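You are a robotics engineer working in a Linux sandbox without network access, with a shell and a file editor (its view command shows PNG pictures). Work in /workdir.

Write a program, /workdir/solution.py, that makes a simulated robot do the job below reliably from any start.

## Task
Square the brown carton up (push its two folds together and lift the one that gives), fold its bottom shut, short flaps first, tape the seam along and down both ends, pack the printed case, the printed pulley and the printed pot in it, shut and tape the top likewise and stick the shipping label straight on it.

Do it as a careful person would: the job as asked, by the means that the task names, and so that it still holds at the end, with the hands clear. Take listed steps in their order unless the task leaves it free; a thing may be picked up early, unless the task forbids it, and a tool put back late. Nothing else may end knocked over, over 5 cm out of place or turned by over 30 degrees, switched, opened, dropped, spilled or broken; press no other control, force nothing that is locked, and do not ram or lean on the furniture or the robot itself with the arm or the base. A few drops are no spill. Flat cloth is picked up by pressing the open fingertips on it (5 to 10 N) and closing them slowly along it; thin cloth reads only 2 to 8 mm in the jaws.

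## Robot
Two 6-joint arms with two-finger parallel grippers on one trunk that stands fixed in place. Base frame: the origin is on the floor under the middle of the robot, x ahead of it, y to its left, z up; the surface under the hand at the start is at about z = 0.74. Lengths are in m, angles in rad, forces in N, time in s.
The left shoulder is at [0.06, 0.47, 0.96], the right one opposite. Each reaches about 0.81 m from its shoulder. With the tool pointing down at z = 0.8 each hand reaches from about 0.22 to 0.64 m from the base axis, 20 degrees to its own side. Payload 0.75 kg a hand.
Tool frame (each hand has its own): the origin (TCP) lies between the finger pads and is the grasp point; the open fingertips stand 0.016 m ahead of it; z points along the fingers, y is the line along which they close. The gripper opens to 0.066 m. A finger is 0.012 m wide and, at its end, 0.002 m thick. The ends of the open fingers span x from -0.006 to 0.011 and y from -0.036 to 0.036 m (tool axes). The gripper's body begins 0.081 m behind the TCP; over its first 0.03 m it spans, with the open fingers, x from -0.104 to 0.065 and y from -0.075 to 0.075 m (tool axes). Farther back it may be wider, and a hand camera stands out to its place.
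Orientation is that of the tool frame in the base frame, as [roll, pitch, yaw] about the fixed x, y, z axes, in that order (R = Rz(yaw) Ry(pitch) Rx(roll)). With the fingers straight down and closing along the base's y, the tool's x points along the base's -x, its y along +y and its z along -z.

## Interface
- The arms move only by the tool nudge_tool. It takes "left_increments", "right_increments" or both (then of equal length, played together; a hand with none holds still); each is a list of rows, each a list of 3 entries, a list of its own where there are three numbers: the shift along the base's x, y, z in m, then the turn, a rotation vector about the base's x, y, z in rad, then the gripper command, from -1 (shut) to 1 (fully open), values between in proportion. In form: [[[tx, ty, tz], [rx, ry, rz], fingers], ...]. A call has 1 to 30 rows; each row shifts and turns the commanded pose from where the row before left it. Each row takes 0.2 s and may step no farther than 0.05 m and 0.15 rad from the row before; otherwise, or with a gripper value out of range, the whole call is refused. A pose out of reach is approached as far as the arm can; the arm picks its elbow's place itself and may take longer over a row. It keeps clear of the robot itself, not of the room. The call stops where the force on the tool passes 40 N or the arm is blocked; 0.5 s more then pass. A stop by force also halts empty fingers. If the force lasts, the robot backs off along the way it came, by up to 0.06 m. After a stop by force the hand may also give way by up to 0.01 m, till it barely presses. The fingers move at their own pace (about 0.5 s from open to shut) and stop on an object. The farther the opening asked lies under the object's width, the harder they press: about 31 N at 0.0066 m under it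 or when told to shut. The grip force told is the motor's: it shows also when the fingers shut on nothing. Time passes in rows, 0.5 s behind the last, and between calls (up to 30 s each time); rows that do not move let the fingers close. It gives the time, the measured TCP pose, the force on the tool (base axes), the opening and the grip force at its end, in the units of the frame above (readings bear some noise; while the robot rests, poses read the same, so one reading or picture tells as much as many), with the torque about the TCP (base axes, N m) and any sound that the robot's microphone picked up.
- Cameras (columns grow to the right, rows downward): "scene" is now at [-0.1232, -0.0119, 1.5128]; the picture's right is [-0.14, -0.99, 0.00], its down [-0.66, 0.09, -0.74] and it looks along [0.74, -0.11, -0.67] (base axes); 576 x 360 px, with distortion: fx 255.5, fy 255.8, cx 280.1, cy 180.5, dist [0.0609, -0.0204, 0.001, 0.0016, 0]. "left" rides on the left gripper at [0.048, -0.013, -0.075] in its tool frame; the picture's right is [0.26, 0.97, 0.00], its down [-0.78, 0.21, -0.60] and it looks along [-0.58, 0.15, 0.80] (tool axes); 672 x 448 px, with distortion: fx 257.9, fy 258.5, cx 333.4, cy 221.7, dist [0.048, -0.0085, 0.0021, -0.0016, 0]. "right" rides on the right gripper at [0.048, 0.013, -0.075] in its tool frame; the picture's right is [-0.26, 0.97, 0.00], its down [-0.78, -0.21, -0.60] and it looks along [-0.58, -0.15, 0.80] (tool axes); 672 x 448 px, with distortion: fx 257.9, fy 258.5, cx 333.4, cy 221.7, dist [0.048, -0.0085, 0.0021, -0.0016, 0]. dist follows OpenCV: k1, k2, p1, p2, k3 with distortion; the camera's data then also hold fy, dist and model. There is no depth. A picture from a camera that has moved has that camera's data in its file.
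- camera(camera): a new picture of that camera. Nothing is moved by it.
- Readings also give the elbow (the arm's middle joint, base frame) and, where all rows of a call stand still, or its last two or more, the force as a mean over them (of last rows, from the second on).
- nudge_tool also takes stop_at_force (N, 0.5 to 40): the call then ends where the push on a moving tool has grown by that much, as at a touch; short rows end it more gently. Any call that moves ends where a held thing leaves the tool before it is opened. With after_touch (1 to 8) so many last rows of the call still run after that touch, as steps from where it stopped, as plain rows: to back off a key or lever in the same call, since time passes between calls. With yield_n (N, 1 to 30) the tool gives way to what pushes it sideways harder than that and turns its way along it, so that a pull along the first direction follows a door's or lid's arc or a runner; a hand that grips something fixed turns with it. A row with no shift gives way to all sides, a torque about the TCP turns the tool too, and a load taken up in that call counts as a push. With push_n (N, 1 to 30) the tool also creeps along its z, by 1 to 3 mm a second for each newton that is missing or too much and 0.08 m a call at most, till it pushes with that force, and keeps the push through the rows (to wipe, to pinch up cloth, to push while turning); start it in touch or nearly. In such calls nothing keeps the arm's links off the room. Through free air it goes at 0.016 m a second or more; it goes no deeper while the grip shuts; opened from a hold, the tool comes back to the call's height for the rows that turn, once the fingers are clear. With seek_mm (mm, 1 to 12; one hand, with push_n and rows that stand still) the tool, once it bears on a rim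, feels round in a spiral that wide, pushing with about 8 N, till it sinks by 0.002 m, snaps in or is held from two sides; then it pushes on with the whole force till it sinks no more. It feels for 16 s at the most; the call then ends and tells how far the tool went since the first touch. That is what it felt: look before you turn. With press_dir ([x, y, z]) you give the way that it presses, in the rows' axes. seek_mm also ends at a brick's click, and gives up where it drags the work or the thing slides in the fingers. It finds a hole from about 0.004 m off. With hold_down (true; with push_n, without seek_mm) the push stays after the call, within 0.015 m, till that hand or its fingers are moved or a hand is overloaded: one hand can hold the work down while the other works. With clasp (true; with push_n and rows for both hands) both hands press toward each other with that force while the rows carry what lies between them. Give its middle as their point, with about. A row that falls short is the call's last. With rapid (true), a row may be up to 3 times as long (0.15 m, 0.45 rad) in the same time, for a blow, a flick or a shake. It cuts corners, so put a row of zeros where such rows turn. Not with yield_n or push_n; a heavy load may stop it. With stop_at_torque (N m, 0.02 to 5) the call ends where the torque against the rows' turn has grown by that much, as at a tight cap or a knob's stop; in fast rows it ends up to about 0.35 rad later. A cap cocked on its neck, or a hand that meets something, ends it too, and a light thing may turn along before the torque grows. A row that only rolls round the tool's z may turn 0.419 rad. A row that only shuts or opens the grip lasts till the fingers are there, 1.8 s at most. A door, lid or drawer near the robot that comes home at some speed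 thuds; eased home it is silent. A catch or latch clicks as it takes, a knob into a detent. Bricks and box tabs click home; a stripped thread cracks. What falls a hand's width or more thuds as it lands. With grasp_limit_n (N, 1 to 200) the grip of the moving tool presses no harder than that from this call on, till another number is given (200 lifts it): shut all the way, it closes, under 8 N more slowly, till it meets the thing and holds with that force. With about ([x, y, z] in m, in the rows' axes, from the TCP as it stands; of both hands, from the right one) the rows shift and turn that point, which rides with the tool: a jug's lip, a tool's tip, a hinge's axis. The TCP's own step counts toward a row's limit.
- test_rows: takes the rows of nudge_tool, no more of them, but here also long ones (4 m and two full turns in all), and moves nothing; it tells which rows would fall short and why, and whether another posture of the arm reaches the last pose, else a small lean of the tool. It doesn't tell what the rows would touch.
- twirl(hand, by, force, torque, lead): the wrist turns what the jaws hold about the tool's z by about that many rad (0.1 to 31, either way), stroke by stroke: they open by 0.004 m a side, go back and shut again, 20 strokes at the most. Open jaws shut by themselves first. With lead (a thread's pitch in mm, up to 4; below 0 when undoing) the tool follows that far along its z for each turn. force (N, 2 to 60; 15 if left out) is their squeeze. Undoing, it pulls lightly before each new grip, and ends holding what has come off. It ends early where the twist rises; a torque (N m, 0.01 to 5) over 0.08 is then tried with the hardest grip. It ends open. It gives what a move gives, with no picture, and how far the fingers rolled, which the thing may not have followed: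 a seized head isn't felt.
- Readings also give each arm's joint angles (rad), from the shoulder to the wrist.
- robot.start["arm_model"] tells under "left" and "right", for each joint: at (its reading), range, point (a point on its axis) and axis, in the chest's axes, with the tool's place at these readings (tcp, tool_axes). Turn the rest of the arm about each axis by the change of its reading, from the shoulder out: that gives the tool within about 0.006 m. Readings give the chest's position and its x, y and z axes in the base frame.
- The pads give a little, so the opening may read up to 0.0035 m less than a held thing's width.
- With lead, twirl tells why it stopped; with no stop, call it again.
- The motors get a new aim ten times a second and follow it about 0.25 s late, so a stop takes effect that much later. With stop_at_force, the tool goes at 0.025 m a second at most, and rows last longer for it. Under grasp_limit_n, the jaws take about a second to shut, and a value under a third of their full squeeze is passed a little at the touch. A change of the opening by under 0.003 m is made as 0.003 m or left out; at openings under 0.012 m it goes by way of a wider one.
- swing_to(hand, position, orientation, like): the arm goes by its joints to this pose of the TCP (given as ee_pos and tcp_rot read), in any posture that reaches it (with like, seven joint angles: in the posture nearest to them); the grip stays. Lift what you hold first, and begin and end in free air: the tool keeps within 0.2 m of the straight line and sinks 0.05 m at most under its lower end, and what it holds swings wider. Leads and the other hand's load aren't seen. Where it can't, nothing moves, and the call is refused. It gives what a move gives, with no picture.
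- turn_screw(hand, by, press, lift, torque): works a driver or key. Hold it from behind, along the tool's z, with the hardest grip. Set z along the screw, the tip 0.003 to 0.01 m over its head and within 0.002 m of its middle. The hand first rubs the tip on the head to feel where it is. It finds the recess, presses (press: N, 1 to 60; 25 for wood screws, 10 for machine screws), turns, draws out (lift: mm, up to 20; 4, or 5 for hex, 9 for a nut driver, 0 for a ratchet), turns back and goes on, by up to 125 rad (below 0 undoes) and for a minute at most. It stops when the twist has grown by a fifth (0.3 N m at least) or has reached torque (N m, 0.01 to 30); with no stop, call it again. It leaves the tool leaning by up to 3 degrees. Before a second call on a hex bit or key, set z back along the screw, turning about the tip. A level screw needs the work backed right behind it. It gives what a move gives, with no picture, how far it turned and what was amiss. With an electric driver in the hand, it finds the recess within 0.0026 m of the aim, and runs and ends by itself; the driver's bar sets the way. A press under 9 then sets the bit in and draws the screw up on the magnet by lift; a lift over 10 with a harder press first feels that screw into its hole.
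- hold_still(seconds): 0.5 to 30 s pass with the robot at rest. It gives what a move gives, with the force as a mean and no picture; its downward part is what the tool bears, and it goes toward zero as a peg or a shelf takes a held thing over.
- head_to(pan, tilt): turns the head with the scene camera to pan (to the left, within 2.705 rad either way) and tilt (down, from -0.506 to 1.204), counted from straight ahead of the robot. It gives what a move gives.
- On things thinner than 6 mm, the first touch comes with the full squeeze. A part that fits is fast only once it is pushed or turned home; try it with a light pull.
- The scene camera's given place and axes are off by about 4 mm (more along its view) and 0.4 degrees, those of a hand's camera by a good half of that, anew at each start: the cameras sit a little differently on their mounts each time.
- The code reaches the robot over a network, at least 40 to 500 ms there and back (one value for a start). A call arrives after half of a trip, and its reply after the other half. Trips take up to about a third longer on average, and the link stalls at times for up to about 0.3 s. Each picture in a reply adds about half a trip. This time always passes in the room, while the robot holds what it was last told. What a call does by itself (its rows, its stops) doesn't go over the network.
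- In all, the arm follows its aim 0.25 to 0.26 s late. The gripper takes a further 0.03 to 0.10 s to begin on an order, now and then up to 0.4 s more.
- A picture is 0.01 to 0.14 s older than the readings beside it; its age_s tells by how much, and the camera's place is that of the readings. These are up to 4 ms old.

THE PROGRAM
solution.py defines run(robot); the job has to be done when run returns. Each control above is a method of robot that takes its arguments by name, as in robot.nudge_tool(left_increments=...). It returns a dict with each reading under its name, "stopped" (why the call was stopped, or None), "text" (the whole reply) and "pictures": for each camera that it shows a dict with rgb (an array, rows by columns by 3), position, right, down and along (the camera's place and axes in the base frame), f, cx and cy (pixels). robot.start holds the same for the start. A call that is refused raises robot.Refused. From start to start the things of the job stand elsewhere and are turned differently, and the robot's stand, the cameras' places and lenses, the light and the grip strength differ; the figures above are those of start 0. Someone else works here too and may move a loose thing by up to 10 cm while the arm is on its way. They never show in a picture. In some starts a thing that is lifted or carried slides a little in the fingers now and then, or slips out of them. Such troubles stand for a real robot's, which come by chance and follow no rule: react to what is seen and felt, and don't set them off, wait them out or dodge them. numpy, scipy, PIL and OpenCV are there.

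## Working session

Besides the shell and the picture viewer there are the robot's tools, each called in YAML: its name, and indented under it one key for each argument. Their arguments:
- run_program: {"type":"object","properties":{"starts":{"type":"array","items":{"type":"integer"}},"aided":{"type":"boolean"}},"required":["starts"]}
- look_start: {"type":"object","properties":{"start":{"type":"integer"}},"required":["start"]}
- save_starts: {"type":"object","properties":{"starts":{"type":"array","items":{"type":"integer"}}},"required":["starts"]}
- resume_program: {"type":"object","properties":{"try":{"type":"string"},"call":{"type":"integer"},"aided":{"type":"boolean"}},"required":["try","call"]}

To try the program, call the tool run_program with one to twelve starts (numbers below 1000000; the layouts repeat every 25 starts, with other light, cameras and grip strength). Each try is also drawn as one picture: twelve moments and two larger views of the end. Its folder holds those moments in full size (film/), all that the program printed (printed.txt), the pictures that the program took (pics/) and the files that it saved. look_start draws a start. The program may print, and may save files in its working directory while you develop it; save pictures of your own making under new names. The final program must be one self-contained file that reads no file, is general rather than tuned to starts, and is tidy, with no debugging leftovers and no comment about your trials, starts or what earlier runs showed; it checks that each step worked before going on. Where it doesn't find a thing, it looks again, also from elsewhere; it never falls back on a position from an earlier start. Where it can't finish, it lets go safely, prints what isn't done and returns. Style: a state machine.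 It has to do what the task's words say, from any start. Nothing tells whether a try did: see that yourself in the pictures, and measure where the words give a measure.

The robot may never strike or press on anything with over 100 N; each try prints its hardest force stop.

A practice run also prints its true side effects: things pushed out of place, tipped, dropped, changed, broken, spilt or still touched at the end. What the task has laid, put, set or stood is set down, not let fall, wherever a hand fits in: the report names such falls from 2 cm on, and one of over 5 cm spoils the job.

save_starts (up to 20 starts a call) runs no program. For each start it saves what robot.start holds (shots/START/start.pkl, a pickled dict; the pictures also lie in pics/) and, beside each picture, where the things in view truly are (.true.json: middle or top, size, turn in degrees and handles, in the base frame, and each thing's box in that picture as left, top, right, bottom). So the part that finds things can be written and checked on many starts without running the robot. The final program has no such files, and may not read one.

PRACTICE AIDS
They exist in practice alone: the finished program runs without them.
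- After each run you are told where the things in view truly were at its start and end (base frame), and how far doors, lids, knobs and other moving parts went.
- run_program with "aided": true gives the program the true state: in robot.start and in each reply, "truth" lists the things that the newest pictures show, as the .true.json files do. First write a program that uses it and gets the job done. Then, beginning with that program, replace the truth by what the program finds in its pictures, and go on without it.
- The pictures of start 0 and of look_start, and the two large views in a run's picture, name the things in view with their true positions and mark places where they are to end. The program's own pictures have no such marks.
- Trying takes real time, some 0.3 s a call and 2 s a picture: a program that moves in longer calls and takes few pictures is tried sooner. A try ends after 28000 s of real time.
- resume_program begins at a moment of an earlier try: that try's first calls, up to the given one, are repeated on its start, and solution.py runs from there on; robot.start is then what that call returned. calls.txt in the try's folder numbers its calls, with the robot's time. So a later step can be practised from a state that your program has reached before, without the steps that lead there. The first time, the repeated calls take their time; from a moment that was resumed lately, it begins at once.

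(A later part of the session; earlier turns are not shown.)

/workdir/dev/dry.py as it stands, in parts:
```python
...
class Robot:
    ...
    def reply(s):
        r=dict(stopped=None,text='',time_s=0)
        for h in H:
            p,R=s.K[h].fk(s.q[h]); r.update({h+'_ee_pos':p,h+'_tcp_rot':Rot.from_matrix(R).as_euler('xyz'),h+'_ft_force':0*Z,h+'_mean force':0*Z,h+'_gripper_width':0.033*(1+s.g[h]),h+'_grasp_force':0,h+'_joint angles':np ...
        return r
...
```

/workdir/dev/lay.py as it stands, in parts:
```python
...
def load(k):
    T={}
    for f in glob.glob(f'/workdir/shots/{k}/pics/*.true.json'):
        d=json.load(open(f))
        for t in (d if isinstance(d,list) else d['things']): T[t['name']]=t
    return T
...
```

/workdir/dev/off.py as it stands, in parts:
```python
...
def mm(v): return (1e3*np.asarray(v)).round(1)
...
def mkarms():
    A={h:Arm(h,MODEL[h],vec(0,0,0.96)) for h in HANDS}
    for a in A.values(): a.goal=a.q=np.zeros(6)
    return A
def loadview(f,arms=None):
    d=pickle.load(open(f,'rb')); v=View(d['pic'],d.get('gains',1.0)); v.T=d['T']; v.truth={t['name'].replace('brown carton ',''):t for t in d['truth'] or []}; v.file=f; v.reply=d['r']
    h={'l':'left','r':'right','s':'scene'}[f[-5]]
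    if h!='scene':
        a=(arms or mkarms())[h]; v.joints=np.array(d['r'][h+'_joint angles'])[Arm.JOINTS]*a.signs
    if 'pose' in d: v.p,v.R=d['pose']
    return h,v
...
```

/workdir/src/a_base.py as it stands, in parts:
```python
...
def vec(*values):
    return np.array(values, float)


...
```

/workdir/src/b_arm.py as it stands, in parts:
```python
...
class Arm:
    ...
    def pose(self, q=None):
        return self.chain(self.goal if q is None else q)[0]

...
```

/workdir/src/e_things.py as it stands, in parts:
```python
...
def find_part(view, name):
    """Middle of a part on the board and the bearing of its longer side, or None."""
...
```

```bash
cd /workdir; cat src/h_job.py
```

```text
# ---------------------------------------------------------------- the job

# Camera place, the point on the table it looks at (y toward the hand's own side), and roll.
SURVEY = (((0.30, 0.38, 1.08), (0.42, 0.36), 0.0), ((0.44, 0.38, 1.05), (0.55, 0.32), -0.3),
          ((0.44, 0.24, 1.08), (0.44, 0.34), 0.8), ((0.48, 0.32, 1.06), (0.50, 0.18), -1.3),
          ((0.47, 0.17, 1.06), (0.62, 0.08), -0.4), ((0.41, 0.12, 1.06), (0.45, -0.12), -1.3),
          ((0.28, 0.14, 1.07), (0.38, 0.10), 0.1), ((0.30, 0.24, 1.10), (0.55, 0.16), -0.1))


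class Job:
    def __init__(self, robot):
        self.body = Body(robot)
        self.room = Room()
        self.carton = None
        self.parts = {}
        self.gun = self.label = None
        self.unpacked = list(SLOTS)

    def rest_posture(self, hand):
        pose = vec(0.33, 0.45 * side(hand), 1.16), tilted(X, 25)
        return self.body.arms[hand].solve(pose, 1)

    def rest(self, *hands):
        self.body.go(**{h: self.rest_posture(h) for h in hands or HANDS})

    def survey(self):
        body = self.body
        for h in HANDS:
            body.swing(h, self.rest_posture(h))
        body.take(body.robot.head_to(pan=0, tilt=0.85))
        views = []
        for stops in zip(SURVEY, SURVEY[4:] + SURVEY[:4]):
            body.go(**{h: looking(vec(*place) * (1, side(h), 1), vec(x, y * side(h), TABLE), roll * side(h))
                       for h, (place, (x, y), roll) in zip(HANDS, stops)})
            views += [(h, body.picture(h)) for h in HANDS]
        self.rest()
        scene = body.picture("scene")
        for camera in HANDS + ("scene",):
            body.gains[camera] = balance([view for h, view in views + [("scene", scene)] if h == camera])
        counts = calibrate(body.arms, views)
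        rough, strength = find_flat_carton(scene)
        self.carton, fine = locate([view for _, view in views], rough, 0.018, 3)
        R = about_z(self.carton.yaw - rough.yaw)
        body.head = scene.p, scene.R = self.carton.centre + R @ (scene.p - rough.centre), R @ scene.R
        self.note("survey", counts, strength, fine, self.carton.centre - rough.centre)
        self.room.front, back = table_limits(scene)
        self.room.put("leaflet", vec(back + 0.1, 0, 0), 0, (0.2, 1.2), 1.0)
        self.note_things(scene)
        return "place_flat"

    def note_things(self, scene):
        self.gun = find_gun(scene)
        self.parts = {name: find_part(scene, name) for name in PART_SIZES}
        self.label = find_feeder(scene)[:2]
        middle, yaw = self.gun
        self.room.put("gun handle", middle + about_z(yaw) @ HANDLE, yaw, (0.125, 0.03), TABLE + 0.045)
        self.room.put("gun roll", middle + about_z(yaw) @ HUB, yaw, (0.1, 0.1), TABLE + 0.058)
        self.room.put("gun roller", middle + about_z(yaw) @ ROLLER, yaw, (0.04, 0.04), TABLE + 0.058)
        middle, yaw = self.label
        self.room.put("feeder", middle + 0.026 * heading(yaw), yaw, (0.12, 0.12), FEEDER_TOP)
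        self.room.put("label", middle, yaw, LABEL_SIZE, FEEDER_TOP)
        row = [place for place, _ in self.parts.values()]
        self.room.put("board", np.mean(row, 0), bearing(row[0] - row[2]), (0.3, 0.13), PART_FOOT)
        for name, (middle, yaw) in self.parts.items():
            self.room.put(name, middle, yaw, PART_SIZES[name], PART_FOOT + PART_SIZES[name][2])

    def reach(self, moves, shifts=np.zeros((1, 3))):
        """1 where the arms can follow these (hand, path) pairs with ease, below 0 where not at all."""
        ease = np.ones(len(shifts))
        for hand, path in moves:
            left = ease > -0.3
            ease[left] = np.minimum(ease[left], self.body.arms[hand].margins(path, shifts[left]).max(0) / 0.2)
        return ease

    def choose_place(self, plan, near, yaws, options=(None,), check=lambda carton: 1):
        """The best place for a piece of work, as near to a given one as is easy: (carton, option, ease)."""
        places = grid(vec(0.44, -0.02, 0), X, Y, (0.24, 0.36), 0.01).reshape(-1, 3)
        found = []
        for yaw, (rank, option) in itertools.product([near.yaw, *rad(yaws)], enumerate(options)):
            carton = near.but(yaw=yaw)
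            points, moves = plan(carton, option)
            away = np.vstack([places - near.foot * LEVEL, np.zeros(3)])
            on_table = (points[:, 0].min() + np.ptp(points[:, 0]) / 4 + away[:, 0] - self.room.front) / 0.03
            ease = np.minimum(self.reach(moves, away), on_table)
            away, ease = away[ease > -0.25], ease[ease > -0.25]
            points = np.vstack([points] + [gripper_points(path) for _, path in moves])
            ease = np.minimum(ease, self.room.clearance(points, away) / 0.015)
            way = norm(away, axis=1) + 0.15 * abs(wrap(yaw - near.yaw))
            price = 3 * way + 0.25 * (way > 0) + 0.03 * rank
            found += [(ease[k], price[k], carton.centre + away[k], yaw, option) for k in np.flatnonzero(ease > -0.4)]
        best, most = None, -np.inf
        for ease, price, place, yaw, option in sorted(found, key=lambda f: f[1] - f[0])[:400]:
            if ease - price > most:
                carton = near.but(place=place, yaw=yaw)
                ease = min(ease, check(carton))
                if ease > -0.4 and ease - price > most:
                    best, most = (carton, option, ease), ease - price
        if not best:
            raise Failed("there is no place for the carton within reach")
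        return best

    def drag_way(self, goal):
        """The places that the carton passes on its way to a goal, and the ease of that way."""
        now = self.carton
        if norm(goal.centre - now.centre) < 1e-6 and goal.yaw == now.yaw:
            return [], 1
        ways, paths = [], towing_paths if now.up else drag_paths
        for aside in (np.zeros(3), -0.03 * X, 0.04 * Y - 0.02 * X, 0.04 * Y, -0.03 * Y):
            stops = [now.but(place=now.centre + (goal.centre - now.centre) * f + aside * min(1, 4 * f, 4 - 4 * f),
                             yaw=now.yaw + wrap(goal.yaw - now.yaw) * f) for f in np.linspace(0, 1, 9)]
            ease = min(1, self.room.clearance(np.vstack([c.outline() for c in stops[1:]])) / 0.01 + 0.7)
            ways.append((stops, min(ease, *self.reach(paths(stops).items())) if ease > 0 else ease))
            if ways[-1][1] >= 1:
                break
        return strongest(ways)

    def plan_opening(self):
        return self.choose_place(opening, self.carton, np.arange(-125, -80, 6), (0.1, 0.07, 0.13),
                                 lambda flat: self.drag_way(flat)[1])

    def plan_closing(self, near):
        return self.choose_place(closing, near, np.arange(-45, -9, 5))

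    def plan_packing(self, near):
        return self.choose_place(packing, near, np.arange(-65, 0, 10), (1, -1),
                                 lambda carton: min(self.pick_way(name, carton)[1] for name in self.unpacked) + 0.5)

    def pick_way(self, name, carton):
        """The best way for the left hand to lean at a part, as (direction, degrees), and its ease."""
        place, yaw = self.parts[name]
        if name != "case":
            yaw = bearing(from_shoulder("left", place))
        room = self.room.beside(carton)
        best = None, -np.inf
        for angle, lean in itertools.product((0, 180) if name == "case" else (0, 30, -30, 60, -60, 90, -90), (25, 15, 35)):
            way, price = (heading(yaw + rad(angle)), lean), abs(lean - 25) / 30
            if 1 - price > best[1]:
                path = picking_path(name, place, *way)
                ease = min(room.clearance(gripper_points(path), but=(name, "board")) / 0.01,
                           *self.reach([("left", path)]))
                best = strongest([best, (way, ease - price)])
        return best

    def see_carton(self, guess=None, reach=0.03, swing=10, shears=(0,)):
        carton, strength = locate([self.body.picture("scene")], guess or self.carton, reach, swing, shears)
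        self.note("see", carton, strength)
        self.carton = carton
        return carton

    def place_flat(self):
        body = self.body
        goal, self.slide, _ = self.plan_opening()
        stops = self.drag_way(goal)[0]
        self.note("goal", goal, self.slide)
        if not stops:
            return "open_up"
        above, on = drag_paths(stops, 0.04), drag_paths(stops, 0.003)
        body.go(grip=dict(left=-1, right=-1), **{h: [shifted(above[h][0], 0.06 * Z)] + on[h] for h in HANDS})
        body.move(**{h: above[h][0] for h in HANDS})
        body.settle(*HANDS)
        body.move(**{h: on[h][0] for h in HANDS}, step=0.012)
        body.move(**on, step=0.012)
        body.move(**{h: [above[h][-1], shifted(above[h][-1], 0.1 * Z + 0.08 * side(h) * Y)] for h in HANDS})
        self.see_carton(goal)
        return "open_up"

    def open_up(self):
        """Pushes the folds together, lifts the right one, and goes well past square, for the card springs back."""
        body, u = self.body, self.carton.u
        carton = self.carton.but(place=self.carton.centre - 0.012 * u)
        rise = dict(left=0.0, right=0.0)

        def poses(hand, *stages):
            return [shifted(fold_poses(carton, self.slide, *stage)[hand], rise[hand] * Z) for stage in stages]

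        def height(hand, stage):
            return (body.where(hand)[0] - poses(hand, stage)[0][0])[2]

        now = carton.shear
        body.go(grip=dict(left=0.2, right=0.2), **dict(opening(carton, self.slide)[1][:2]))
        body.move(left=poses("left", (now, 0, 0.025)), right=poses("right", (now, 0.04, 0.025)))
        body.settle(*HANDS)
        body.move(left=poses("left", (now, 0, 0.004)), right=poses("right", (now, 0.04)), step=0.006)
        body.touch(*HANDS[:1 + (now < 8)])
        rise["left"] = height("left", (now,))
        feel(self, "touch")
        if now < 8:
            rise["right"] = height("right", (now,)) + 0.004
            print(rise)
            for gap in (0.03, 0.022, 0.014):
                body.move(right=poses("right", (now, gap)), step=0.005)
                arm = body.arms["right"]
                feel(self, gap, ["right"])
                arm.trim = arm.trim + 0.6 * (arm.goal - arm.q) * (gap > 0.02)
        body.move(right=poses("right", (now, -0.004)), step=0.008)
        feel(self, "in")
        if now < 15:
            for force in (11, 14, 17):
                body.press(left=5 * u - 2 * Z, right=-force * u)
                flat = self.span()
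                feel(self, "press")
                body.move(right=poses("right", (10,), (20,)) + [shifted(
                    poses("right", (30,))[0], -self.slide / 6 * u)], step=0.008, push=dict(right=(2 - force) * u))
                feel(self, flat - self.span())
                if flat - self.span() > 0.006:
                    break
                body.move(right=poses("right", (5,)), step=0.015)
            else:
                raise Failed("the carton does not give")
        rise["left"] += 0.001
        body.move(left=poses("left", (30,)), right=poses("right", (30,)), push=dict(left=7 * u))
        for shear, force, down in ((45, 7, 1), (65, 5, 1), (85, 4, 3)):
            if shear > now:
                body.move(**{h: poses(h, (shear,)) for h in HANDS}, step=0.012,
                          push=dict(left=(force + 2) * u, right=-force * u - down * Z))
                feel(self, shear)
        body.move(left=poses("left", (85, 0.03, 0.015), (85, 0.1, 0.1)), push=dict(left=0 * u))
        feel(self, "away")
        for shear in (100, 115, 125, 135):
            body.move(right=poses("right", (shear,)), step=0.012, push=dict(right=-2 * u - 3 * Z))
            feel(self, shear, ["right"])
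        body.move(right=poses("right", (120,), (105,), (90,), (80, 0.01), (80, 0.03, 0.1)), step=0.015,
                  push=dict(right=0 * u))
        feel(self, "off", ["right"])
        self.rest()
        self.see_carton(opened(carton, self.slide, 85), 0.05, 12, (-20, -10, 0, 10))
        return "stand_up"

    def stand_up(self):
        body = self.body
        goal = self.plan_closing(Carton((0.39, -0.06), rad(-30), -1))[0]
        path = stand_path(self.carton, goal)
        body.go(grip=dict(left=0.6), left=path)
        body.move(left=path[1])
        body.settle("left")
        feel(self, "before", ["left"])
        body.move(left=path[2], step=0.015)
        body.grip(left=-1)
        feel(self, body.width("left"), ["left"])
        if body.width("left") < 0.001:
            raise Failed("the flap is not in the fingers")
        for pose in path[3:]:
            body.move(left=pose, step=0.015, angle=0.08)
            feel(self, "lift", ["left"])
        body.grip(left=0)
        body.shift("left", 0.06 * Z)
        self.rest("left")
        self.see_carton(goal.but(shear=self.carton.shear), 0.04, 12, (-6, 0, 6))
        return "place_open"

    def place_open(self):
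        """Tows the standing carton by a flap to where the next piece of work can be done."""
        body = self.body
        packs = self.carton.up > 0 and self.unpacked
        goal, self.slot_side, ease = (self.plan_packing if packs else self.plan_closing)(self.carton)
        stops = self.drag_way(goal)[0]
        self.note("goal", goal, ease)
        if stops:
            path = towing_paths(stops)["left"]
            body.go(grip=dict(left=1), left=[shifted(path[0], 0.1 * Z)] + path)
            body.move(left=shifted(path[0], 0.045 * Z))
            body.settle("left")
            body.move(left=path[0], step=0.012)
            body.grip(left=-1)
            if body.width("left") < 0.001:
                raise Failed("the flap is not in the fingers")
            body.move(left=[shifted(pose, 0.003 * Z) for pose in path], step=0.015)
            body.grip(left=0)
            body.shift("left", 0.08 * Z)
            self.rest("left")
            self.see_carton(goal)
        return "pack" if packs else "fold_short"

    def fold_short(self):
        """Folds the short flaps in and pinches them against their walls, so that they stay down."""
        body = self.body
        paths = short_flap_paths(self.carton)
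        body.go(grip=dict(left=1, right=1), **paths)
        body.move(**{h: paths[h][1] for h in HANDS})
        body.settle(*HANDS)
        for k in (2, 4, 6):
            body.move(**{h: paths[h][k:k + 2] for h in HANDS}, step=0.012)
            feel(self, k)
        body.grip(left=-1, right=-1)
        feel(self, "%.4f %.4f" % (body.width("left"), body.width("right")))
        body.grip(left=1, right=1)
        body.move(**{h: shifted(paths[h][-1], 0.13 * Z) for h in HANDS}, step=0.015)
        self.rest()
        self.see_carton(self.carton.folded(90, 0).but(shear=90), 0.03, 10, (-4, 0, 4))
        return "fold_long"

    def fold_long(self):
        body = self.body
        (_, stop), (_, far), (_, near), (_, both) = long_flap_paths(self.carton)
        body.go(grip=dict(left=-1, right=1), left=far + both, right=stop + near)
        body.move(left=far[1], right=stop[1])
        body.settle(*HANDS)
        body.move(right=stop[2], step=0.012)
        body.move(left=far[2:4], step=0.012)
        feel(self, "far")
        body.move(left=far[4:], step=0.012, push=dict(left=-9 * Z))
        feel(self, "far")
        body.move(right=near[:2])
        body.move(right=near[2], step=0.012, push=dict(left=-12 * Z - 4 * self.carton.n))
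        body.move(right=near[3], step=0.012)
        feel(self, "near")
        body.move(right=near[4:6], step=0.012, push=dict(left=-9 * Z, right=-11 * Z))
        feel(self, "near")
        body.move(left=both[0], push=dict(left=0 * Z))
        body.move(left=both[1], grip=dict(left=1))
        body.move(left=both[2], step=0.012, push=dict(left=-14 * Z))
        feel(self, "both")
        body.move(right=near[6:], push=dict(right=0 * Z))
        self.rest("right")
        feel(self, "held")
        self.see_carton(self.carton.folded(90, 90))
        return "take_gun"

    def take_gun(self):
        body, arm = self.body, self.body.arms["right"]
        self.gun = find_gun(body.picture("scene"))
        path = gun_path(self.gun)
        body.go(grip=dict(right=1), right=path)
        self.note("gun", self.gun[0], deg(self.gun[1]))
        self.gun = find_handle(body.picture("right"), self.gun[1])
        self.note("gun", self.gun[0], deg(self.gun[1]), body.robot.T["red tape gun"]["centre"], body.robot.T["red tape gun"]["yaw"])
        self.roll_side = np.sign(arm.goal[5])
        path = gun_path(self.gun, self.roll_side)
        body.move(right=path[1])
        body.settle("right")
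        body.move(right=path[2], step=0.012)
        body.grip(right=-1)
        self.hold = Hold()
        for pose in path[3:]:
            arm.load = min(Hold.WEIGHT, arm.load[0] + 1.5), self.hold.middle
            body.move(right=pose, step=0.012)
        gshow(self, "up")
        body.move(right=swung(path[-1], self.hold.pose(self.carton, -0.165, 0.05, 0), np.sign(arm.goal[5])))
        gshow(self, "swung")
        body.settle("right")
        gshow(self, "settled")
        body.picture("left")
        return "tape"

    def roll(self, along, height, lean, ahead=0.0, down=0.0):
        """Sends the roller to a place, pressing ahead and down; gives how far the arm is off its aim in both."""
        body, carton = self.body, self.carton
        body.arms["right"].point = self.hold.roller
        force = -ahead * carton.u - down * Z
        body.move(right=self.hold.pose(carton, along, height, lean, force), step=0.008, angle=0.05,
                  push=dict(right=force))
        (p, R), (q, S) = body.where("right"), body.goal("right")
        off = p - q + (R - S) @ self.hold.roller
        gshow(self, f"{mm([along,height])} off{mm([-off@carton.u,off@carton.n,off[2]])}", False)
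        return -off @ carton.u, off[2]

    def tape(self):
        body, carton = self.body, self.carton
        wall = END + 0.012
        body.move(right=self.hold.pose(carton, -0.15, -0.045, -2), step=0.02)
        body.settle("right")
        self.roll(-wall, -0.045, -2, 4.5)
        held = self.roll(-wall, -0.006, -2, 4.5, -1.5)[0]
        for height in np.arange(-0.002, 0.04, 0.004):
            ahead, up = self.roll(-wall, height, -2, 4.5, -1.5)
            if ahead > held + 0.01:
                break
        else:
            raise Failed("the roller does not come over the edge")
        top = height + up
        self.roll(-0.1, top, 0, 3.5, 2)
        self.roll(-0.085, top, 0, 3, 7)
        self.roll(-0.05, top, 2, 3, 7)
        self.roll(-0.015, top, 5, 3, 7)
        self.roll(-0.015, top, 5, 1, 7)
        self.top = top
        return "tape2"

    def tape2(self):
        body, carton, top = self.body, self.carton, self.top
        path = beside_path(carton)
        body.move(left=path[0], push=dict(left=0 * Z))
        body.move(left=path[1:-1], grip=dict(left=-1))
        body.move(left=path[-1], step=0.012, push=dict(left=-14 * Z))
        gshow(self, "beside")
        self.roll(0.04, top, 24, 3, 7)
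        level = self.roll(END - 0.025, top, 47, 3, 7)[1]
        for along in np.arange(END - 0.02, END + 0.045, 0.004):
            if self.roll(along, top, 47, 3, 7)[1] < level - 0.004:
                break
        else:
            raise Failed("the roller does not go over the far edge")
        self.roll(END + 0.012, top - 0.02, 47, -4, 3)
        self.roll(END + 0.012, top - 0.04, 47, -4.5, 2)
        self.roll(END + 0.012, top - 0.062, 47, -4.5, 2)
        self.roll(END + 0.02, top - 0.06, 47)
        body.move(right=[self.hold.pose(carton, 0.15, -0.05, 47), self.hold.pose(carton, 0.15, 0.09, 30)], step=0.015)
        gshow(self, "off")
        return "put_gun"

    def put_gun(self):
        body, arm, carton = self.body, self.body.arms["right"], self.carton
        body.move(left=over_lid(carton, -50, 50, (-0.01, 0.06, 0.03), (-0.03, 0.16, 0.12)), push=dict(left=0 * Z))
        self.rest("left")
        path = gun_path(self.gun, self.roll_side, self.hold.pivot)
        body.move(right=swung(path[-1], self.hold.pose(carton, -0.15, 0.07, 0), self.roll_side)[::-1])
        for pose in path[-2:1:-1]:
            body.move(right=pose, step=0.012)
            gshow(self, "down", False)
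            arm.load = max(0, arm.load[0] - 1), self.hold.middle
        body.grip(right=1)
        body.move(right=path[1::-1])
        self.rest("right")
        self.note("gun", *find_gun(body.picture("scene")))
        return "turn_over" if carton.up < 0 else "take_label"

    def span(self):
        """Distance between the fingertips of the two hands."""
        (p, R), (q, S) = map(self.body.where, HANDS)
        return norm(p + R @ TIP - q - S @ TIP)

    def turn_over(self):
        body = self.body
        start = self.see_carton()
        goal = self.plan_packing(Carton((0.39, 0.03), rad(-30), 1, 180 - start.shear, start.flaps))[0]
        goal = self.choose_place(clasp, goal, np.arange(-40, 11, 5))[0]
        paths = turning_paths(start, goal)
        body.go(grip=dict(left=1, right=1), **paths)
        body.move(**{h: paths[h][1] for h in HANDS})
        body.settle(*HANDS)
        body.move(**{h: paths[h][2] for h in HANDS}, step=0.01)
        for middle, A, lean in turning_frames(start, goal):
            body.move(**clasping(middle, A, lean), step=0.015, angle=0.08,
                      push={h: -9 * side(h) * A[:, 1] for h in HANDS})
            cshow(self, lean)
        body.move(**{h: paths[h][-2] for h in HANDS}, step=0.006, push={h: 0 * Z for h in HANDS})
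        body.move(**{h: paths[h][-1] for h in HANDS})
        self.rest()
        self.see_carton(goal, 0.04, 12, (-4, 0, 4))
        return "place_open"

    def pack(self):
        body, name = self.body, self.unpacked[0]
        self.parts[name] = find_part(body.picture("scene"), name) or self.parts[name]
        way = self.pick_way(name, self.carton)[0]
        path = picking_path(name, self.parts[name][0], *way)
        body.go(grip=dict(left=1), left=path)
        body.move(left=path[1])
        body.settle("left")
        self.note(name, self.parts[name][0], deg(self.parts[name][1]), way)
        self.parts[name] = find_part(body.picture("left"), name)
        self.note(name, self.parts[name][0], deg(self.parts[name][1]), body.robot.T["printed " + name])
        way = self.pick_way(name, self.carton)[0]
        path = picking_path(name, self.parts[name][0], *way)
        body.move(left=path[2])
        body.settle("left")
        body.move(left=path[3], step=0.01)
        body.picture("left")
        body.grip(left=-1)
        body.picture("left")
        self.note(body.width("left"), body.robot.T["printed " + name])
        body.move(left=shifted(path[3], 0.03 * Z), step=0.015)
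        body.move(left=path[1::-1])
        path = packing_path(self.carton, name, self.slot_side)
        body.go(left=path)
        body.settle("left")
        body.move(left=path[1:], step=0.015)
        body.picture("left")
        self.note(body.width("left"), body.lag("left"), body.robot.T["printed " + name])
        body.grip(left=1)
        body.move(left=path[-2::-1], step=0.02)
        body.picture("left")
        self.note(body.robot.T["printed " + name])
        self.unpacked.remove(name)
        del self.room.boxes[name]
        self.rest("left")
        self.see_carton()
        return "pack" if self.unpacked else "place_open"

    def note(self, *what):
        pass
```

```bash
cd /workdir; cat dev/hooks.py dev/off.py dev/build.sh
```

```text
# ======== development hooks (not part of the final program)
import pickle, os, time
from PIL import Image
np.set_printoptions(precision=3, suppress=True, linewidth=200)
class Spy:
    def __init__(s, robot, n=0):
        s.r=robot; s.start=robot.start; s.n=n; s.Refused=robot.Refused; s.T={}; s.seen=set(); s.last=robot.start; s.note(robot.start)
    def note(s,r):
        for t in r.get('truth',[]) or []: s.T[t['name'].replace('brown carton ','')]=t
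        if r.get('truth') is not None: s.seen={t['name'].replace('brown carton ','') for t in r['truth']}
        if 'left_ee_pos' in r: s.last=r
    def __getattr__(s,name):
        f=getattr(s.r,name)
        def call(**k):
            try: r=f(**k)
            except s.Refused as e: print('  REFUSED',name,e); raise
            s.n+=1; s.note(r)
            for l in r['text'].split('\n'):
                if name!='camera' and l and not l.startswith(('heard: rip','left_','right_','time_s','chest','head pan','left joints','right joints','stopped in','stops so far')): print(f'  #{s.n}>>',l[:200])
            if name=='camera':
                c=k['camera']; p=r['pictures'][c]; f_=f'{s.n:03d}_{c[0]}'
                Image.fromarray(p['rgb']).save(f_+'.png')
                pickle.dump(dict(pic=p,truth=r.get('truth'),T=s.T,r={k:v for k,v in s.last.items() if k not in('pictures','truth','text','arm_model')}),open(f_+'.pkl','wb'))
            return r
        return call
def true_carton(T,seen=None):
    """centre, R, shear"""
    S={k:v for k,v in T.items() if seen is None or k in seen}
    th=S['left wall']['now'] if 'left wall' in S else 180-S['back wall']['now'] if 'back wall' in S else S['right wall']['now'] if 'right wall' in S else 90
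    e=vec(np.cos(rad(th)),0,np.sin(rad(th))); P=[];Q=[];D=[];E=[]; f=-0.075*e
    M={'front':(f,0.0505,-X),'back':(f+0.15*e,0.0505,X),'left':(f+0.075*e-0.11*X,0.0465,e),'right':(f+0.075*e+0.11*X,0.0465,-e)}
    for s_,(p,hv,ax) in M.items():
        for n,sg in (('bottom',-1),('top',1)):
            t=S.get(f'{s_} {n} flap')
            if t: P.append(p+sg*hv*Y); Q.append(t['pivot']); D.append(-sg*ax); E.append(t['axis'])
    if len(P)<2: return None
    for n in ('left wall','back wall'):
        if n in S: D.append(-Y); E.append(S[n]['axis'])
    P,Q,D,E=map(np.array,(P,Q,D,E))
    R=Rotation.align_vectors(np.vstack([Q-Q.mean(0),0.05*E]),np.vstack([P-P.mean(0),0.05*D]))[0].as_matrix()
    return Q.mean(0)-R@P.mean(0),R,th
def mm(v): return (1e3*np.asarray(v)).round().astype(int)
START=int(os.getcwd().split('start')[-1].split('_')[0]) if 'start' in os.getcwd() else -1
def fmt(x):
    if isinstance(x,(float,np.floating)): return f'{x:.3g}'
    if isinstance(x,np.ndarray): return str(mm(x))
    if isinstance(x,dict) and 'centre' in x: return f"T{mm(x['centre'])}y{x['yaw']:.0f}t{x['tilt']}"
    if isinstance(x,Carton): return f'C{mm(x.centre)[:2]}y{deg(x.yaw):.0f}s{x.shear:.0f}'
    return str(x)
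def truth_line(j):
    r=j.body.robot; t=true_carton(r.T,r.seen)
    if not t: return ''
    c,R,th=t; o=f' T:{mm(c)} y{deg(bearing(R[:,0])):.0f} s{th:.0f} u_z{R[2,0]:.2f} v_z{R[2,1]:.2f}'
    for n in ('bottom','top'):
        a=[r.T[k]['now'] if k in r.seen else None for k in [f'{s} {n} flap' for s in('left','right','front','back')]]
        if any(x and abs(x)>4 for x in a): o+=' '+n[0].upper()+'/'.join('?' if x is None else f'{x:.0f}' for x in a)
    return o
def note(j,*what):
    b=j.body; print(f'#{b.robot.n}',*map(fmt,what),truth_line(j) if what[-1] is not None else '')
Job.note=note
def feel(j,tag,hs=HANDS):
    b=j.body; j.note(tag,*[f'{h[0]}:lag{mm(b.lag(h))} F{b.force(h).round().astype(int)}' for h in hs])
_picture=Body.picture
def picture(b,camera):
    v=_picture(b,camera); f=f'{b.robot.n:03d}_{camera[0]}.pkl'; d=pickle.load(open(f,'rb')); d['pose']=v.p,v.R; d['gains']=b.gains.get(camera,1.0); pickle.dump(d,open(f,'wb')); return v
Body.picture=picture
def checkpoint(j,state):
    r=j.body.robot; j.body.robot=None; pickle.dump((state,r.n,r.T,dump(j)),open(f'ck_{r.n}.pkl','wb')); j.body.robot=r; print(f'== #{r.n} t={r.last["time_s"]:.0f} {state}')
def dump(o):
    if type(o).__name__ in ('Job','Body','Arm','Room','Carton','View','Hold'): return ('obj',type(o).__name__,dump(o.__dict__))
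    if isinstance(o,dict): return {k:dump(v) for k,v in o.items() if k not in('truth','arm_model')}
    if isinstance(o,(list,tuple)): return type(o)(dump(v) for v in o)
    return o
def undump(o):
    if isinstance(o,tuple) and len(o)==3 and isinstance(o[0],str) and o[0]=='obj':
        x=object.__new__(globals()[o[1]]); x.__dict__.update(undump(o[2])); return x
    if isinstance(o,dict): return {k:undump(v) for k,v in o.items()}
    if isinstance(o,(list,tuple)): return type(o)(undump(v) for v in o)
    return o
def begin(robot,resume=None):
    spy=Spy(robot); j=Job(spy); state='survey'
    if resume:
        state,spy.n,T,d=pickle.load(open(f'/workdir/runs/{resume[0]}/ck_{resume[1]}.pkl','rb')); spy.T={**T,**spy.T}
        old=undump(d)
        for h,a in old.body.arms.items():
            for k,v in j.body.arms[h].__dict__.items():
                if k not in a.__dict__ or (k=='load' and not isinstance(a.load,tuple)): setattr(a,k,v)
        pass; old.body.robot=spy; j.body.__dict__.update(old.body.__dict__); old.body=j.body; j.__dict__.update(old.__dict__)
    return j,state
def steps(j,state,until=None):
    while state and state!=until:
        state=getattr(j,state)(); checkpoint(j,state)
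    return state
_take=Body.take
def take(b,reply):
    _take(b,reply)
    with open('log.pkl','ab') as f:
        for h,a in b.arms.items():
            if a.sent is not None and not reply.get('stopped'): pickle.dump((h,a.sent,a.q-a.offset,reply[h+'_ft_force'],reply[h+'_moment'],a.way),f)
Body.take=take

def true_gun(j):
    G=j.body.robot.T['red tape gun']; c=vec(*G['centre']); d=vec(*G['handles'][0])-c
    gy=-j.body.where('right')[1][:,1]
    R1=Rotation.align_vectors([unit(d),0.01*gy],[unit([-0.094,-0.016,0]),0.01*Y])[0].as_matrix()
    C=[turn(d,a)@R1 for a in rad(np.arange(-20,20,0.5))]
    k=np.argmin([abs(deg(np.arccos(R[2,2]))-G['tilt'])+0.03*abs(i*0.5-20) for i,R in enumerate(C)])
    return c,C[k]
def gshow(j,tag,snap=True):
    b=j.body; r=b.robot
    if snap: b.picture('scene')
    o=f'#{r.n} {tag}'; tc=true_carton(r.T,r.seen); p,R=b.where('right'); K=j.carton
    m=p+R@j.hold.roller-K.lid; g0=b.goal('right'); g=g0[0]+g0[1]@j.hold.roller-K.lid; B=np.array([-K.u,K.n,Z])
    if snap: o+=f' goal{mm(B@g)} read{mm(B@m)}'
    if tc and 'red tape gun' in r.seen:
        c,Rc,th=tc; u=unit(Rc[:,0]*LEVEL); u=u*np.sign(u@K.u); n=np.cross(Z,u); g,G=true_gun(j); x=g+G@ROLLER-c-0.054*Z; gi=G.T@R[:,2]
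        o+=f" true{mm([-x@u,x@n,x[2]])} lean{deg(np.arctan2(G[:,0]@u,-G[2,0])):.0f} side{deg(np.arcsin(G[2,2])):.0f} yaw{deg(np.arcsin(G[:,2]@u)):.0f} piv{deg(np.arctan2(gi[0],-gi[2])):.0f} g{mm(G.T@(p-g))}"+(f" C{mm(B@(c-K.centre))[:2]}y{deg(wrap(bearing(u)-K.yaw)):.0f}" if snap else '')
    print(o,f"F{b.force('right').round().astype(int)}",*b.heard); b.heard=[]
def cshow(j,tag):
    b=j.body; r=b.robot; b.picture('scene'); t=true_carton(r.T,r.seen); o=f'#{r.n} {tag} span{j.span():.3f}'
    if t:
        c,R,th=t; o+=f' c{mm(c)} y{deg(bearing(R[:,0])):.0f} uz{R[2,0]:.2f} wz{R[2,2]:.2f} s{th:.0f}'
        for h in HANDS:
            p,S=b.where(h); o+=f' {h[0]}:'+''.join(str(mm(R.T@(p+S@vec(0.004,y,0.016)-c))) for y in (-0.034,0.034))+f'F{(R.T@b.force(h)).round().astype(int)}'
    print(o)
def resync(j,n):
    b=j.body; b.take(b.robot.start); b.robot.n=n
    for a in b.arms.values(): a.goal=a.q; a.push=np.zeros(3); a.way=np.zeros(6); a.sent=a.pose(a.q-a.offset)
import glob,pickle,sys,time,os
for f in sorted(glob.glob('/workdir/src/*.py')): exec(compile(open(f).read(),f,'exec'))
np.set_printoptions(precision=2,suppress=True,linewidth=200)
def mm(v): return (1e3*np.asarray(v)).round(1)
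MODEL=pickle.load(open('/workdir/shots/0/start.pkl','rb'))['arm_model']
def mkarms():
    A={h:Arm(h,MODEL[h],vec(0,0,0.96)) for h in HANDS}
    for a in A.values(): a.goal=a.q=np.zeros(6)
    return A
def loadview(f,arms=None):
    d=pickle.load(open(f,'rb')); v=View(d['pic'],d.get('gains',1.0)); v.T=d['T']; v.truth={t['name'].replace('brown carton ',''):t for t in d['truth'] or []}; v.file=f; v.reply=d['r']
    h={'l':'left','r':'right','s':'scene'}[f[-5]]
    if h!='scene':
        a=(arms or mkarms())[h]; v.joints=np.array(d['r'][h+'_joint angles'])[Arm.JOINTS]*a.signs
    if 'pose' in d: v.p,v.R=d['pose']
    return h,v
def hsv(v): return cv2.cvtColor(v.rgb,cv2.COLOR_RGB2HSV)
def true_carton(T,seen=None):
    """centre, R, shear"""
    S={k:v for k,v in T.items() if seen is None or k in seen}
    th=S['left wall']['now'] if 'left wall' in S else 180-S['back wall']['now'] if 'back wall' in S else S['right wall']['now'] if 'right wall' in S else 90
    e=vec(np.cos(rad(th)),0,np.sin(rad(th))); P=[];Q=[];D=[];E=[]; f=-0.075*e
    M={'front':(f,0.0505,-X),'back':(f+0.15*e,0.0505,X),'left':(f+0.075*e-0.11*X,0.0465,e),'right':(f+0.075*e+0.11*X,0.0465,-e)}
    for s_,(p,hv,ax) in M.items():
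        for n,sg in (('bottom',-1),('top',1)):
            t=S.get(f'{s_} {n} flap')
            if t: P.append(p+sg*hv*Y); Q.append(t['pivot']); D.append(-sg*ax); E.append(t['axis'])
    if len(P)<2: return None
    for n in ('left wall','back wall'):
        if n in S: D.append(-Y); E.append(S[n]['axis'])
    P,Q,D,E=map(np.array,(P,Q,D,E))
    R=Rotation.align_vectors(np.vstack([Q-Q.mean(0),0.05*E]),np.vstack([P-P.mean(0),0.05*D]))[0].as_matrix()
    return Q.mean(0)-R@P.mean(0),R,th
def overlay(v,c,scale=3,box=None,im=None):
    pts,_=c.edges(0.006); pts=pts[~c.hides(pts,v.p)]
    if im is None: im=cv2.resize(v.rgb,None,fx=scale,fy=scale,interpolation=cv2.INTER_CUBIC)
    for p in (v.project(pts)+0.5)*scale-0.5: cv2.circle(im,(int(round(p[0])),int(round(p[1]))),1,(0,255,255),-1)
    return im if box is None else im[box[1]*scale:box[3]*scale,box[0]*scale:box[2]*scale]
class FakeRobot:
    start=pickle.load(open('/workdir/shots/0/start.pkl','rb'))
def layout_job(k):
    L=pickle.load(open('/workdir/dev/L.pkl','rb'))[k]; T=L['T']; j=Job(FakeRobot()); c,R,th=true_carton(T)
    j.carton=Carton(c,bearing(R[:,0]),0,2); j.room.front,back=L['lim']; j.room.put("leaflet", vec(back + 0.1, 0, 0), 0, (0.2, 1.2), 1.0)
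    g=L['gun'] or (vec(0.42,-0.34,0.769),0.0)
    if 'red tape gun' in T: g=vec(*T['red tape gun']['centre']),rad(T['red tape gun']['yaw'])
    t=T['shipping label']; G=globals(); old=G['find_gun'],G['find_part'],G['find_feeder']
    G['find_gun']=lambda v:g; G['find_part']=lambda v,n:(vec(*T['printed '+n]['centre']),rad(T['printed '+n]['yaw'])); G['find_feeder']=lambda v:(vec(*t['centre']),rad(t['yaw']+90),1)
    j.note_things(None); G['find_gun'],G['find_part'],G['find_feeder']=old
    for h in HANDS: j.body.arms[h].goal=j.rest_posture(h)
    return j
#!/bin/bash
cd /workdir; cat src/*.py dev/hooks.py "$@" > solution.py; python3 -m py_compile solution.py
```

```bash
cd /workdir; ls runs/088_start20 | head -80; cat runs/088_start20/printed.txt; cat dev/mont.py
```

```text
223_s.pkl
223_s.png
226_l.pkl
226_l.png
230_l.pkl
230_l.png
232_l.pkl
232_l.png
240_l.pkl
240_l.png
243_l.pkl
243_l.png
245_s.pkl
245_s.png
246_s.pkl
246_s.png
250_l.pkl
250_l.png
253_l.pkl
253_l.png
255_l.pkl
255_l.png
260_l.pkl
260_l.png
263_l.pkl
263_l.png
265_s.pkl
265_s.png
266_s.pkl
266_s.png
269_l.pkl
269_l.png
272_l.pkl
272_l.png
274_l.pkl
274_l.png
280_l.pkl
280_l.png
283_l.pkl
283_l.png
285_s.pkl
285_s.png
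calls.txt
ck_222.pkl
ck_245.pkl
ck_265.pkl
ck_285.pkl
film
film.png
log.pkl
pics
printed.txt
solution.py
#222 goal C[361  30]y-26s88 1 
== #222 t=384 pack
#225 case [389 249   0] 147 (array([ 0.843, -0.538,  0.   ]), 15)  T:[354  33 793] y156 s88 u_z-0.00 v_z1.00 B92/?/90/90
#226 case [387 244   0] 146 T[377 250 763]y-33t0  T:[354  33 793] y156 s88 u_z-0.00 v_z1.00 B92/?/90/90
#232 0.0493 T[378 247 763]y-34t0  T:[354  33 793] y156 s88 u_z-0.00 v_z1.00 B92/?/90/90
#240 0.0493 [ 4 -2 10] T[367  56 782]y66t10  T:[354  33 793] y156 s88 u_z0.00 v_z1.00 B92/90/90/90
#243 T[364  64 758]y62t0  T:[354  33 792] y156 s88 u_z-0.00 v_z1.00 B91/?/90/90
#245 see C[360  31]y-25s88 0.508 
== #245 t=421 pack
#249 pulley [450 315   0] 95.6 (array([0.989, 0.145, 0.   ]), 25)  T:[354  33 792] y156 s88 u_z-0.00 v_z1.00 B91/90/?/90
#250 pulley [448 313   0] 115 T[439 317 764]y-42t0  T:[354  32 792] y156 s88 u_z-0.00 v_z1.00 B91/?/90/?
#255 0.0506 T[440 316 765]y-42t0  T:[354  32 792] y156 s88 u_z-0.00 v_z1.00 B91/?/90/?
#260 0.0506 [ 0 -3  6] T[313  11 780]y-165t1  T:[354  33 793] y156 s88 u_z-0.00 v_z1.00 B91/90/90/90
#263 T[317  10 761]y-165t6  T:[354  32 792] y156 s88 u_z0.00 v_z1.00 B91/90/90/?
#265 see C[359  29]y-24s88 0.513 
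== #265 t=455 pack
#268 pot [514 385   0] -153 (array([0.943, 0.333, 0.   ]), 25)  T:[354  33 793] y156 s88 u_z0.00 v_z1.00 B91/90/?/?
#269 pot [515 384   0] 114 T[502 388 769]y-42t0  T:[354  33 792] y156 s88 u_z-0.00 v_z1.00 B91/?/90/?
#274 0 T[476 376 778]y-26t45  T:[355  33 792] y156 s88 u_z-0.00 v_z1.00 B91/?/?/?
#280 0 [2 0 1] T[459 362 769]y-20t0  T:[354  33 793] y156 s88 u_z0.00 v_z1.00 B91/90/90/90
#283 T[459 362 769]y-20t0  T:[354  32 792] y156 s88 u_z0.00 v_z1.00 B91/90/90/?
#285 see C[359  30]y-25s88 0.517 
== #285 t=489 place_open
#285 goal C[359  30]y-25s88 0.383 
== #285 t=489 fold_short
#!/usr/bin/env python3
"""mont.py out cols scale rot files..."""
import sys
from PIL import Image, ImageDraw
out,cols,scale,rot=sys.argv[1],int(sys.argv[2]),float(sys.argv[3]),sys.argv[4]
ims=[]
for f in sys.argv[5:]:
    im=Image.open(f).convert('RGB')
    if rot=='r' or (rot=='a' and im.size==(672,448)): im=im.rotate(180)
    im=im.resize((int(im.width*scale),int(im.height*scale)),Image.LANCZOS)
    ImageDraw.Draw(im).text((3,3),f.split('/')[-1],fill=(255,255,0))
    ims.append(im)
w=max(i.width for i in ims); h=max(i.height for i in ims)
rows=(len(ims)+cols-1)//cols
W=Image.new('RGB',(w*cols,h*rows))
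for k,i in enumerate(ims): W.paste(i,(w*(k%cols),h*(k//cols)))
W.save(out)
```

```bash
cd /workdir/runs/088_start20; python3 ../../dev/mont.py /tmp/m.png 3 0.8 a 250_l.png 253_l.png 255_l.png 269_l.png 272_l.png 274_l.png 226_l.png 230_l.png 232_l.png
```

```text
(no output)
```

View /tmp/m.png

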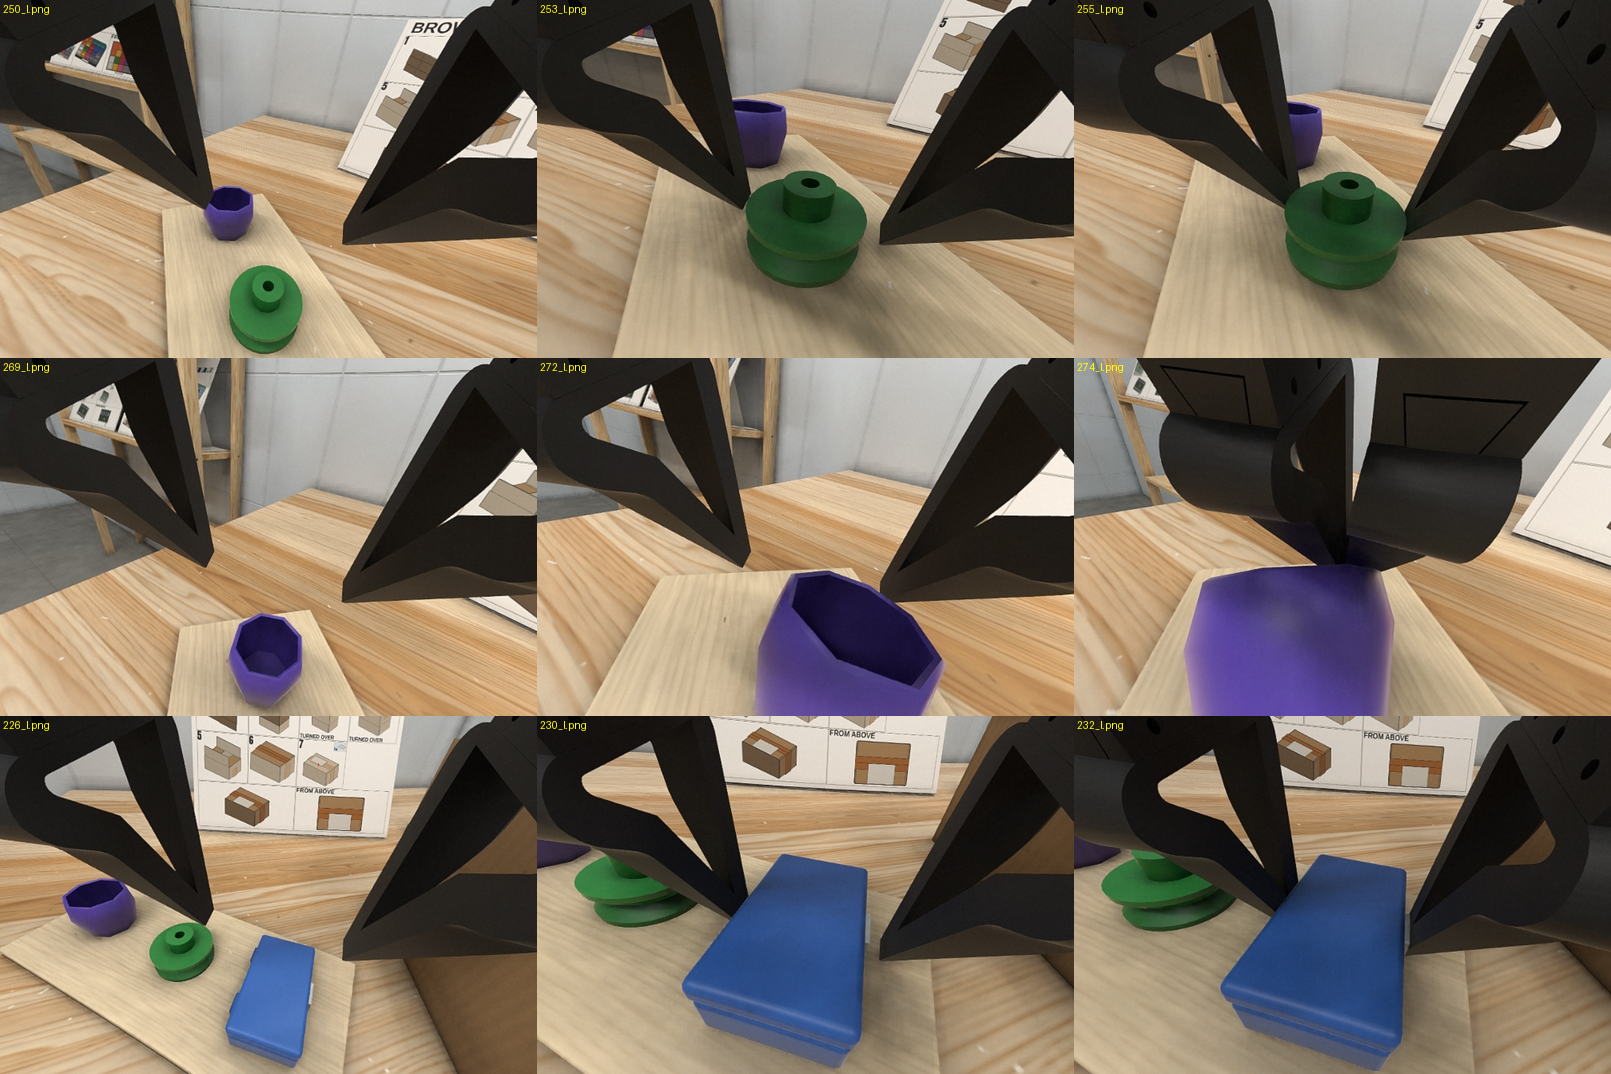

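```bash
cd /workdir; cat > /tmp/a.py <<'E'
exec(open('/workdir/dev/off.py').read())
st,n,T,d=pickle.load(open('runs/088_start20/ck_265.pkl','rb'))
ad=d[2]['body'][2]['arms']['left'][2]
A=mkarms(); a=A['left']; a.offset=ad['offset']; a.mount=ad['mount']; print(a.offset,a.mount*1000)
for f in ('226','230','250','253','269','272'):
    h,v=loadview(f'runs/088_start20/{f}_l.pkl',A)
    p,R=a.pose(v.joints+a.offset); 
    name={'22':'case','23':'case','25':'pulley','26':'pot','27':'pot'}[f[:2]]
    t=v.truth['printed '+name]
    e=find_part(v,name)
    print(f,mm(p),R[:,2],R[:,1],'true',mm(t['centre']),t['tilt'],'est',e and mm(e[0]), 'true in tool',mm(R.T@(vec(*t['centre'])-p)), e and mm(R.T@(e[0]+Z*t['centre'][2]-p)), v.reply['left_ft_force'])
E
python3 /tmp/a.py; sed -n 265,276p runs/088_start20/calls.txt | cut -c1-400
```

```text
[ 0.   -0.   -0.   -0.03 -0.05  0.09] [ 0.    2.42  0.45 -1.5   4.24  0.87]
226 [374.1 258.9 861.8] [ 0.22 -0.13 -0.97] [0.54 0.84 0.01] true [377. 250. 763.] 0 est [387.5 244.5   0. ] true in tool [18.5 -6.6 97.2] [  7.2  -5.6 100.3] [1.2, -1.7, 4.2]
230 [389.8 240.7 772.1] [ 0.22 -0.15 -0.97] [0.56 0.83 0.  ] true [377. 250. 763.] 0 est [387.6 244.    0. ] true in tool [17.6  0.6  4.6] [5.9 1.5 7.8] [-6.6, 5.3, 4.4]
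250 [432.  312.8 865.4] [ 0.42  0.06 -0.9 ] [-0.15  0.99 -0.01] true [439. 317. 764.] 0 est [447.9 312.7   0. ] true in tool [36.5  3.9 94.9] [29.1 -1.7 98.4] [-0.2, -1.1, 3.3]
253 [449.1 312.3 774.3] [ 0.42  0.05 -0.91] [-0.14  0.99 -0.01] true [439. 317. 764.] 0 est [449.3 313.6   0. ] true in tool [12.8  6.1  5.3] [4.  1.3 9.4] [-7.3, 2.2, 4.4]
269 [496.  379.9 872.5] [ 0.4   0.14 -0.9 ] [-0.34  0.94 -0.  ] true [502. 388. 769.] 0 est [515.1 384.4   0. ] true in tool [36.6  5.7 97.1] [ 26.5  -2.  101.9] [1.7, -2.4, 3.5]
272 [525.5 382.  796.3] [ 0.43  0.13 -0.89] [-0.34  0.94 -0.03] true [493. 360. 774.] 16 est [513. 358.   0.] true in tool [44.1 -9.   3. ] [ 28.1 -17.6  11.3] [-3.7, 0.8, 11.4]
265 455.4 s camera
266 456.0 s camera
267 458.7 s nudge_tool
268 460.2 s nudge_tool
269 460.4 s camera
270 461.9 s nudge_tool
271 463.6 s nudge_tool
272 463.8 s camera
273 465.4 s nudge_tool
274 465.6 s camera
275 467.3 s nudge_tool
276 469.4 s nudge_tool
```

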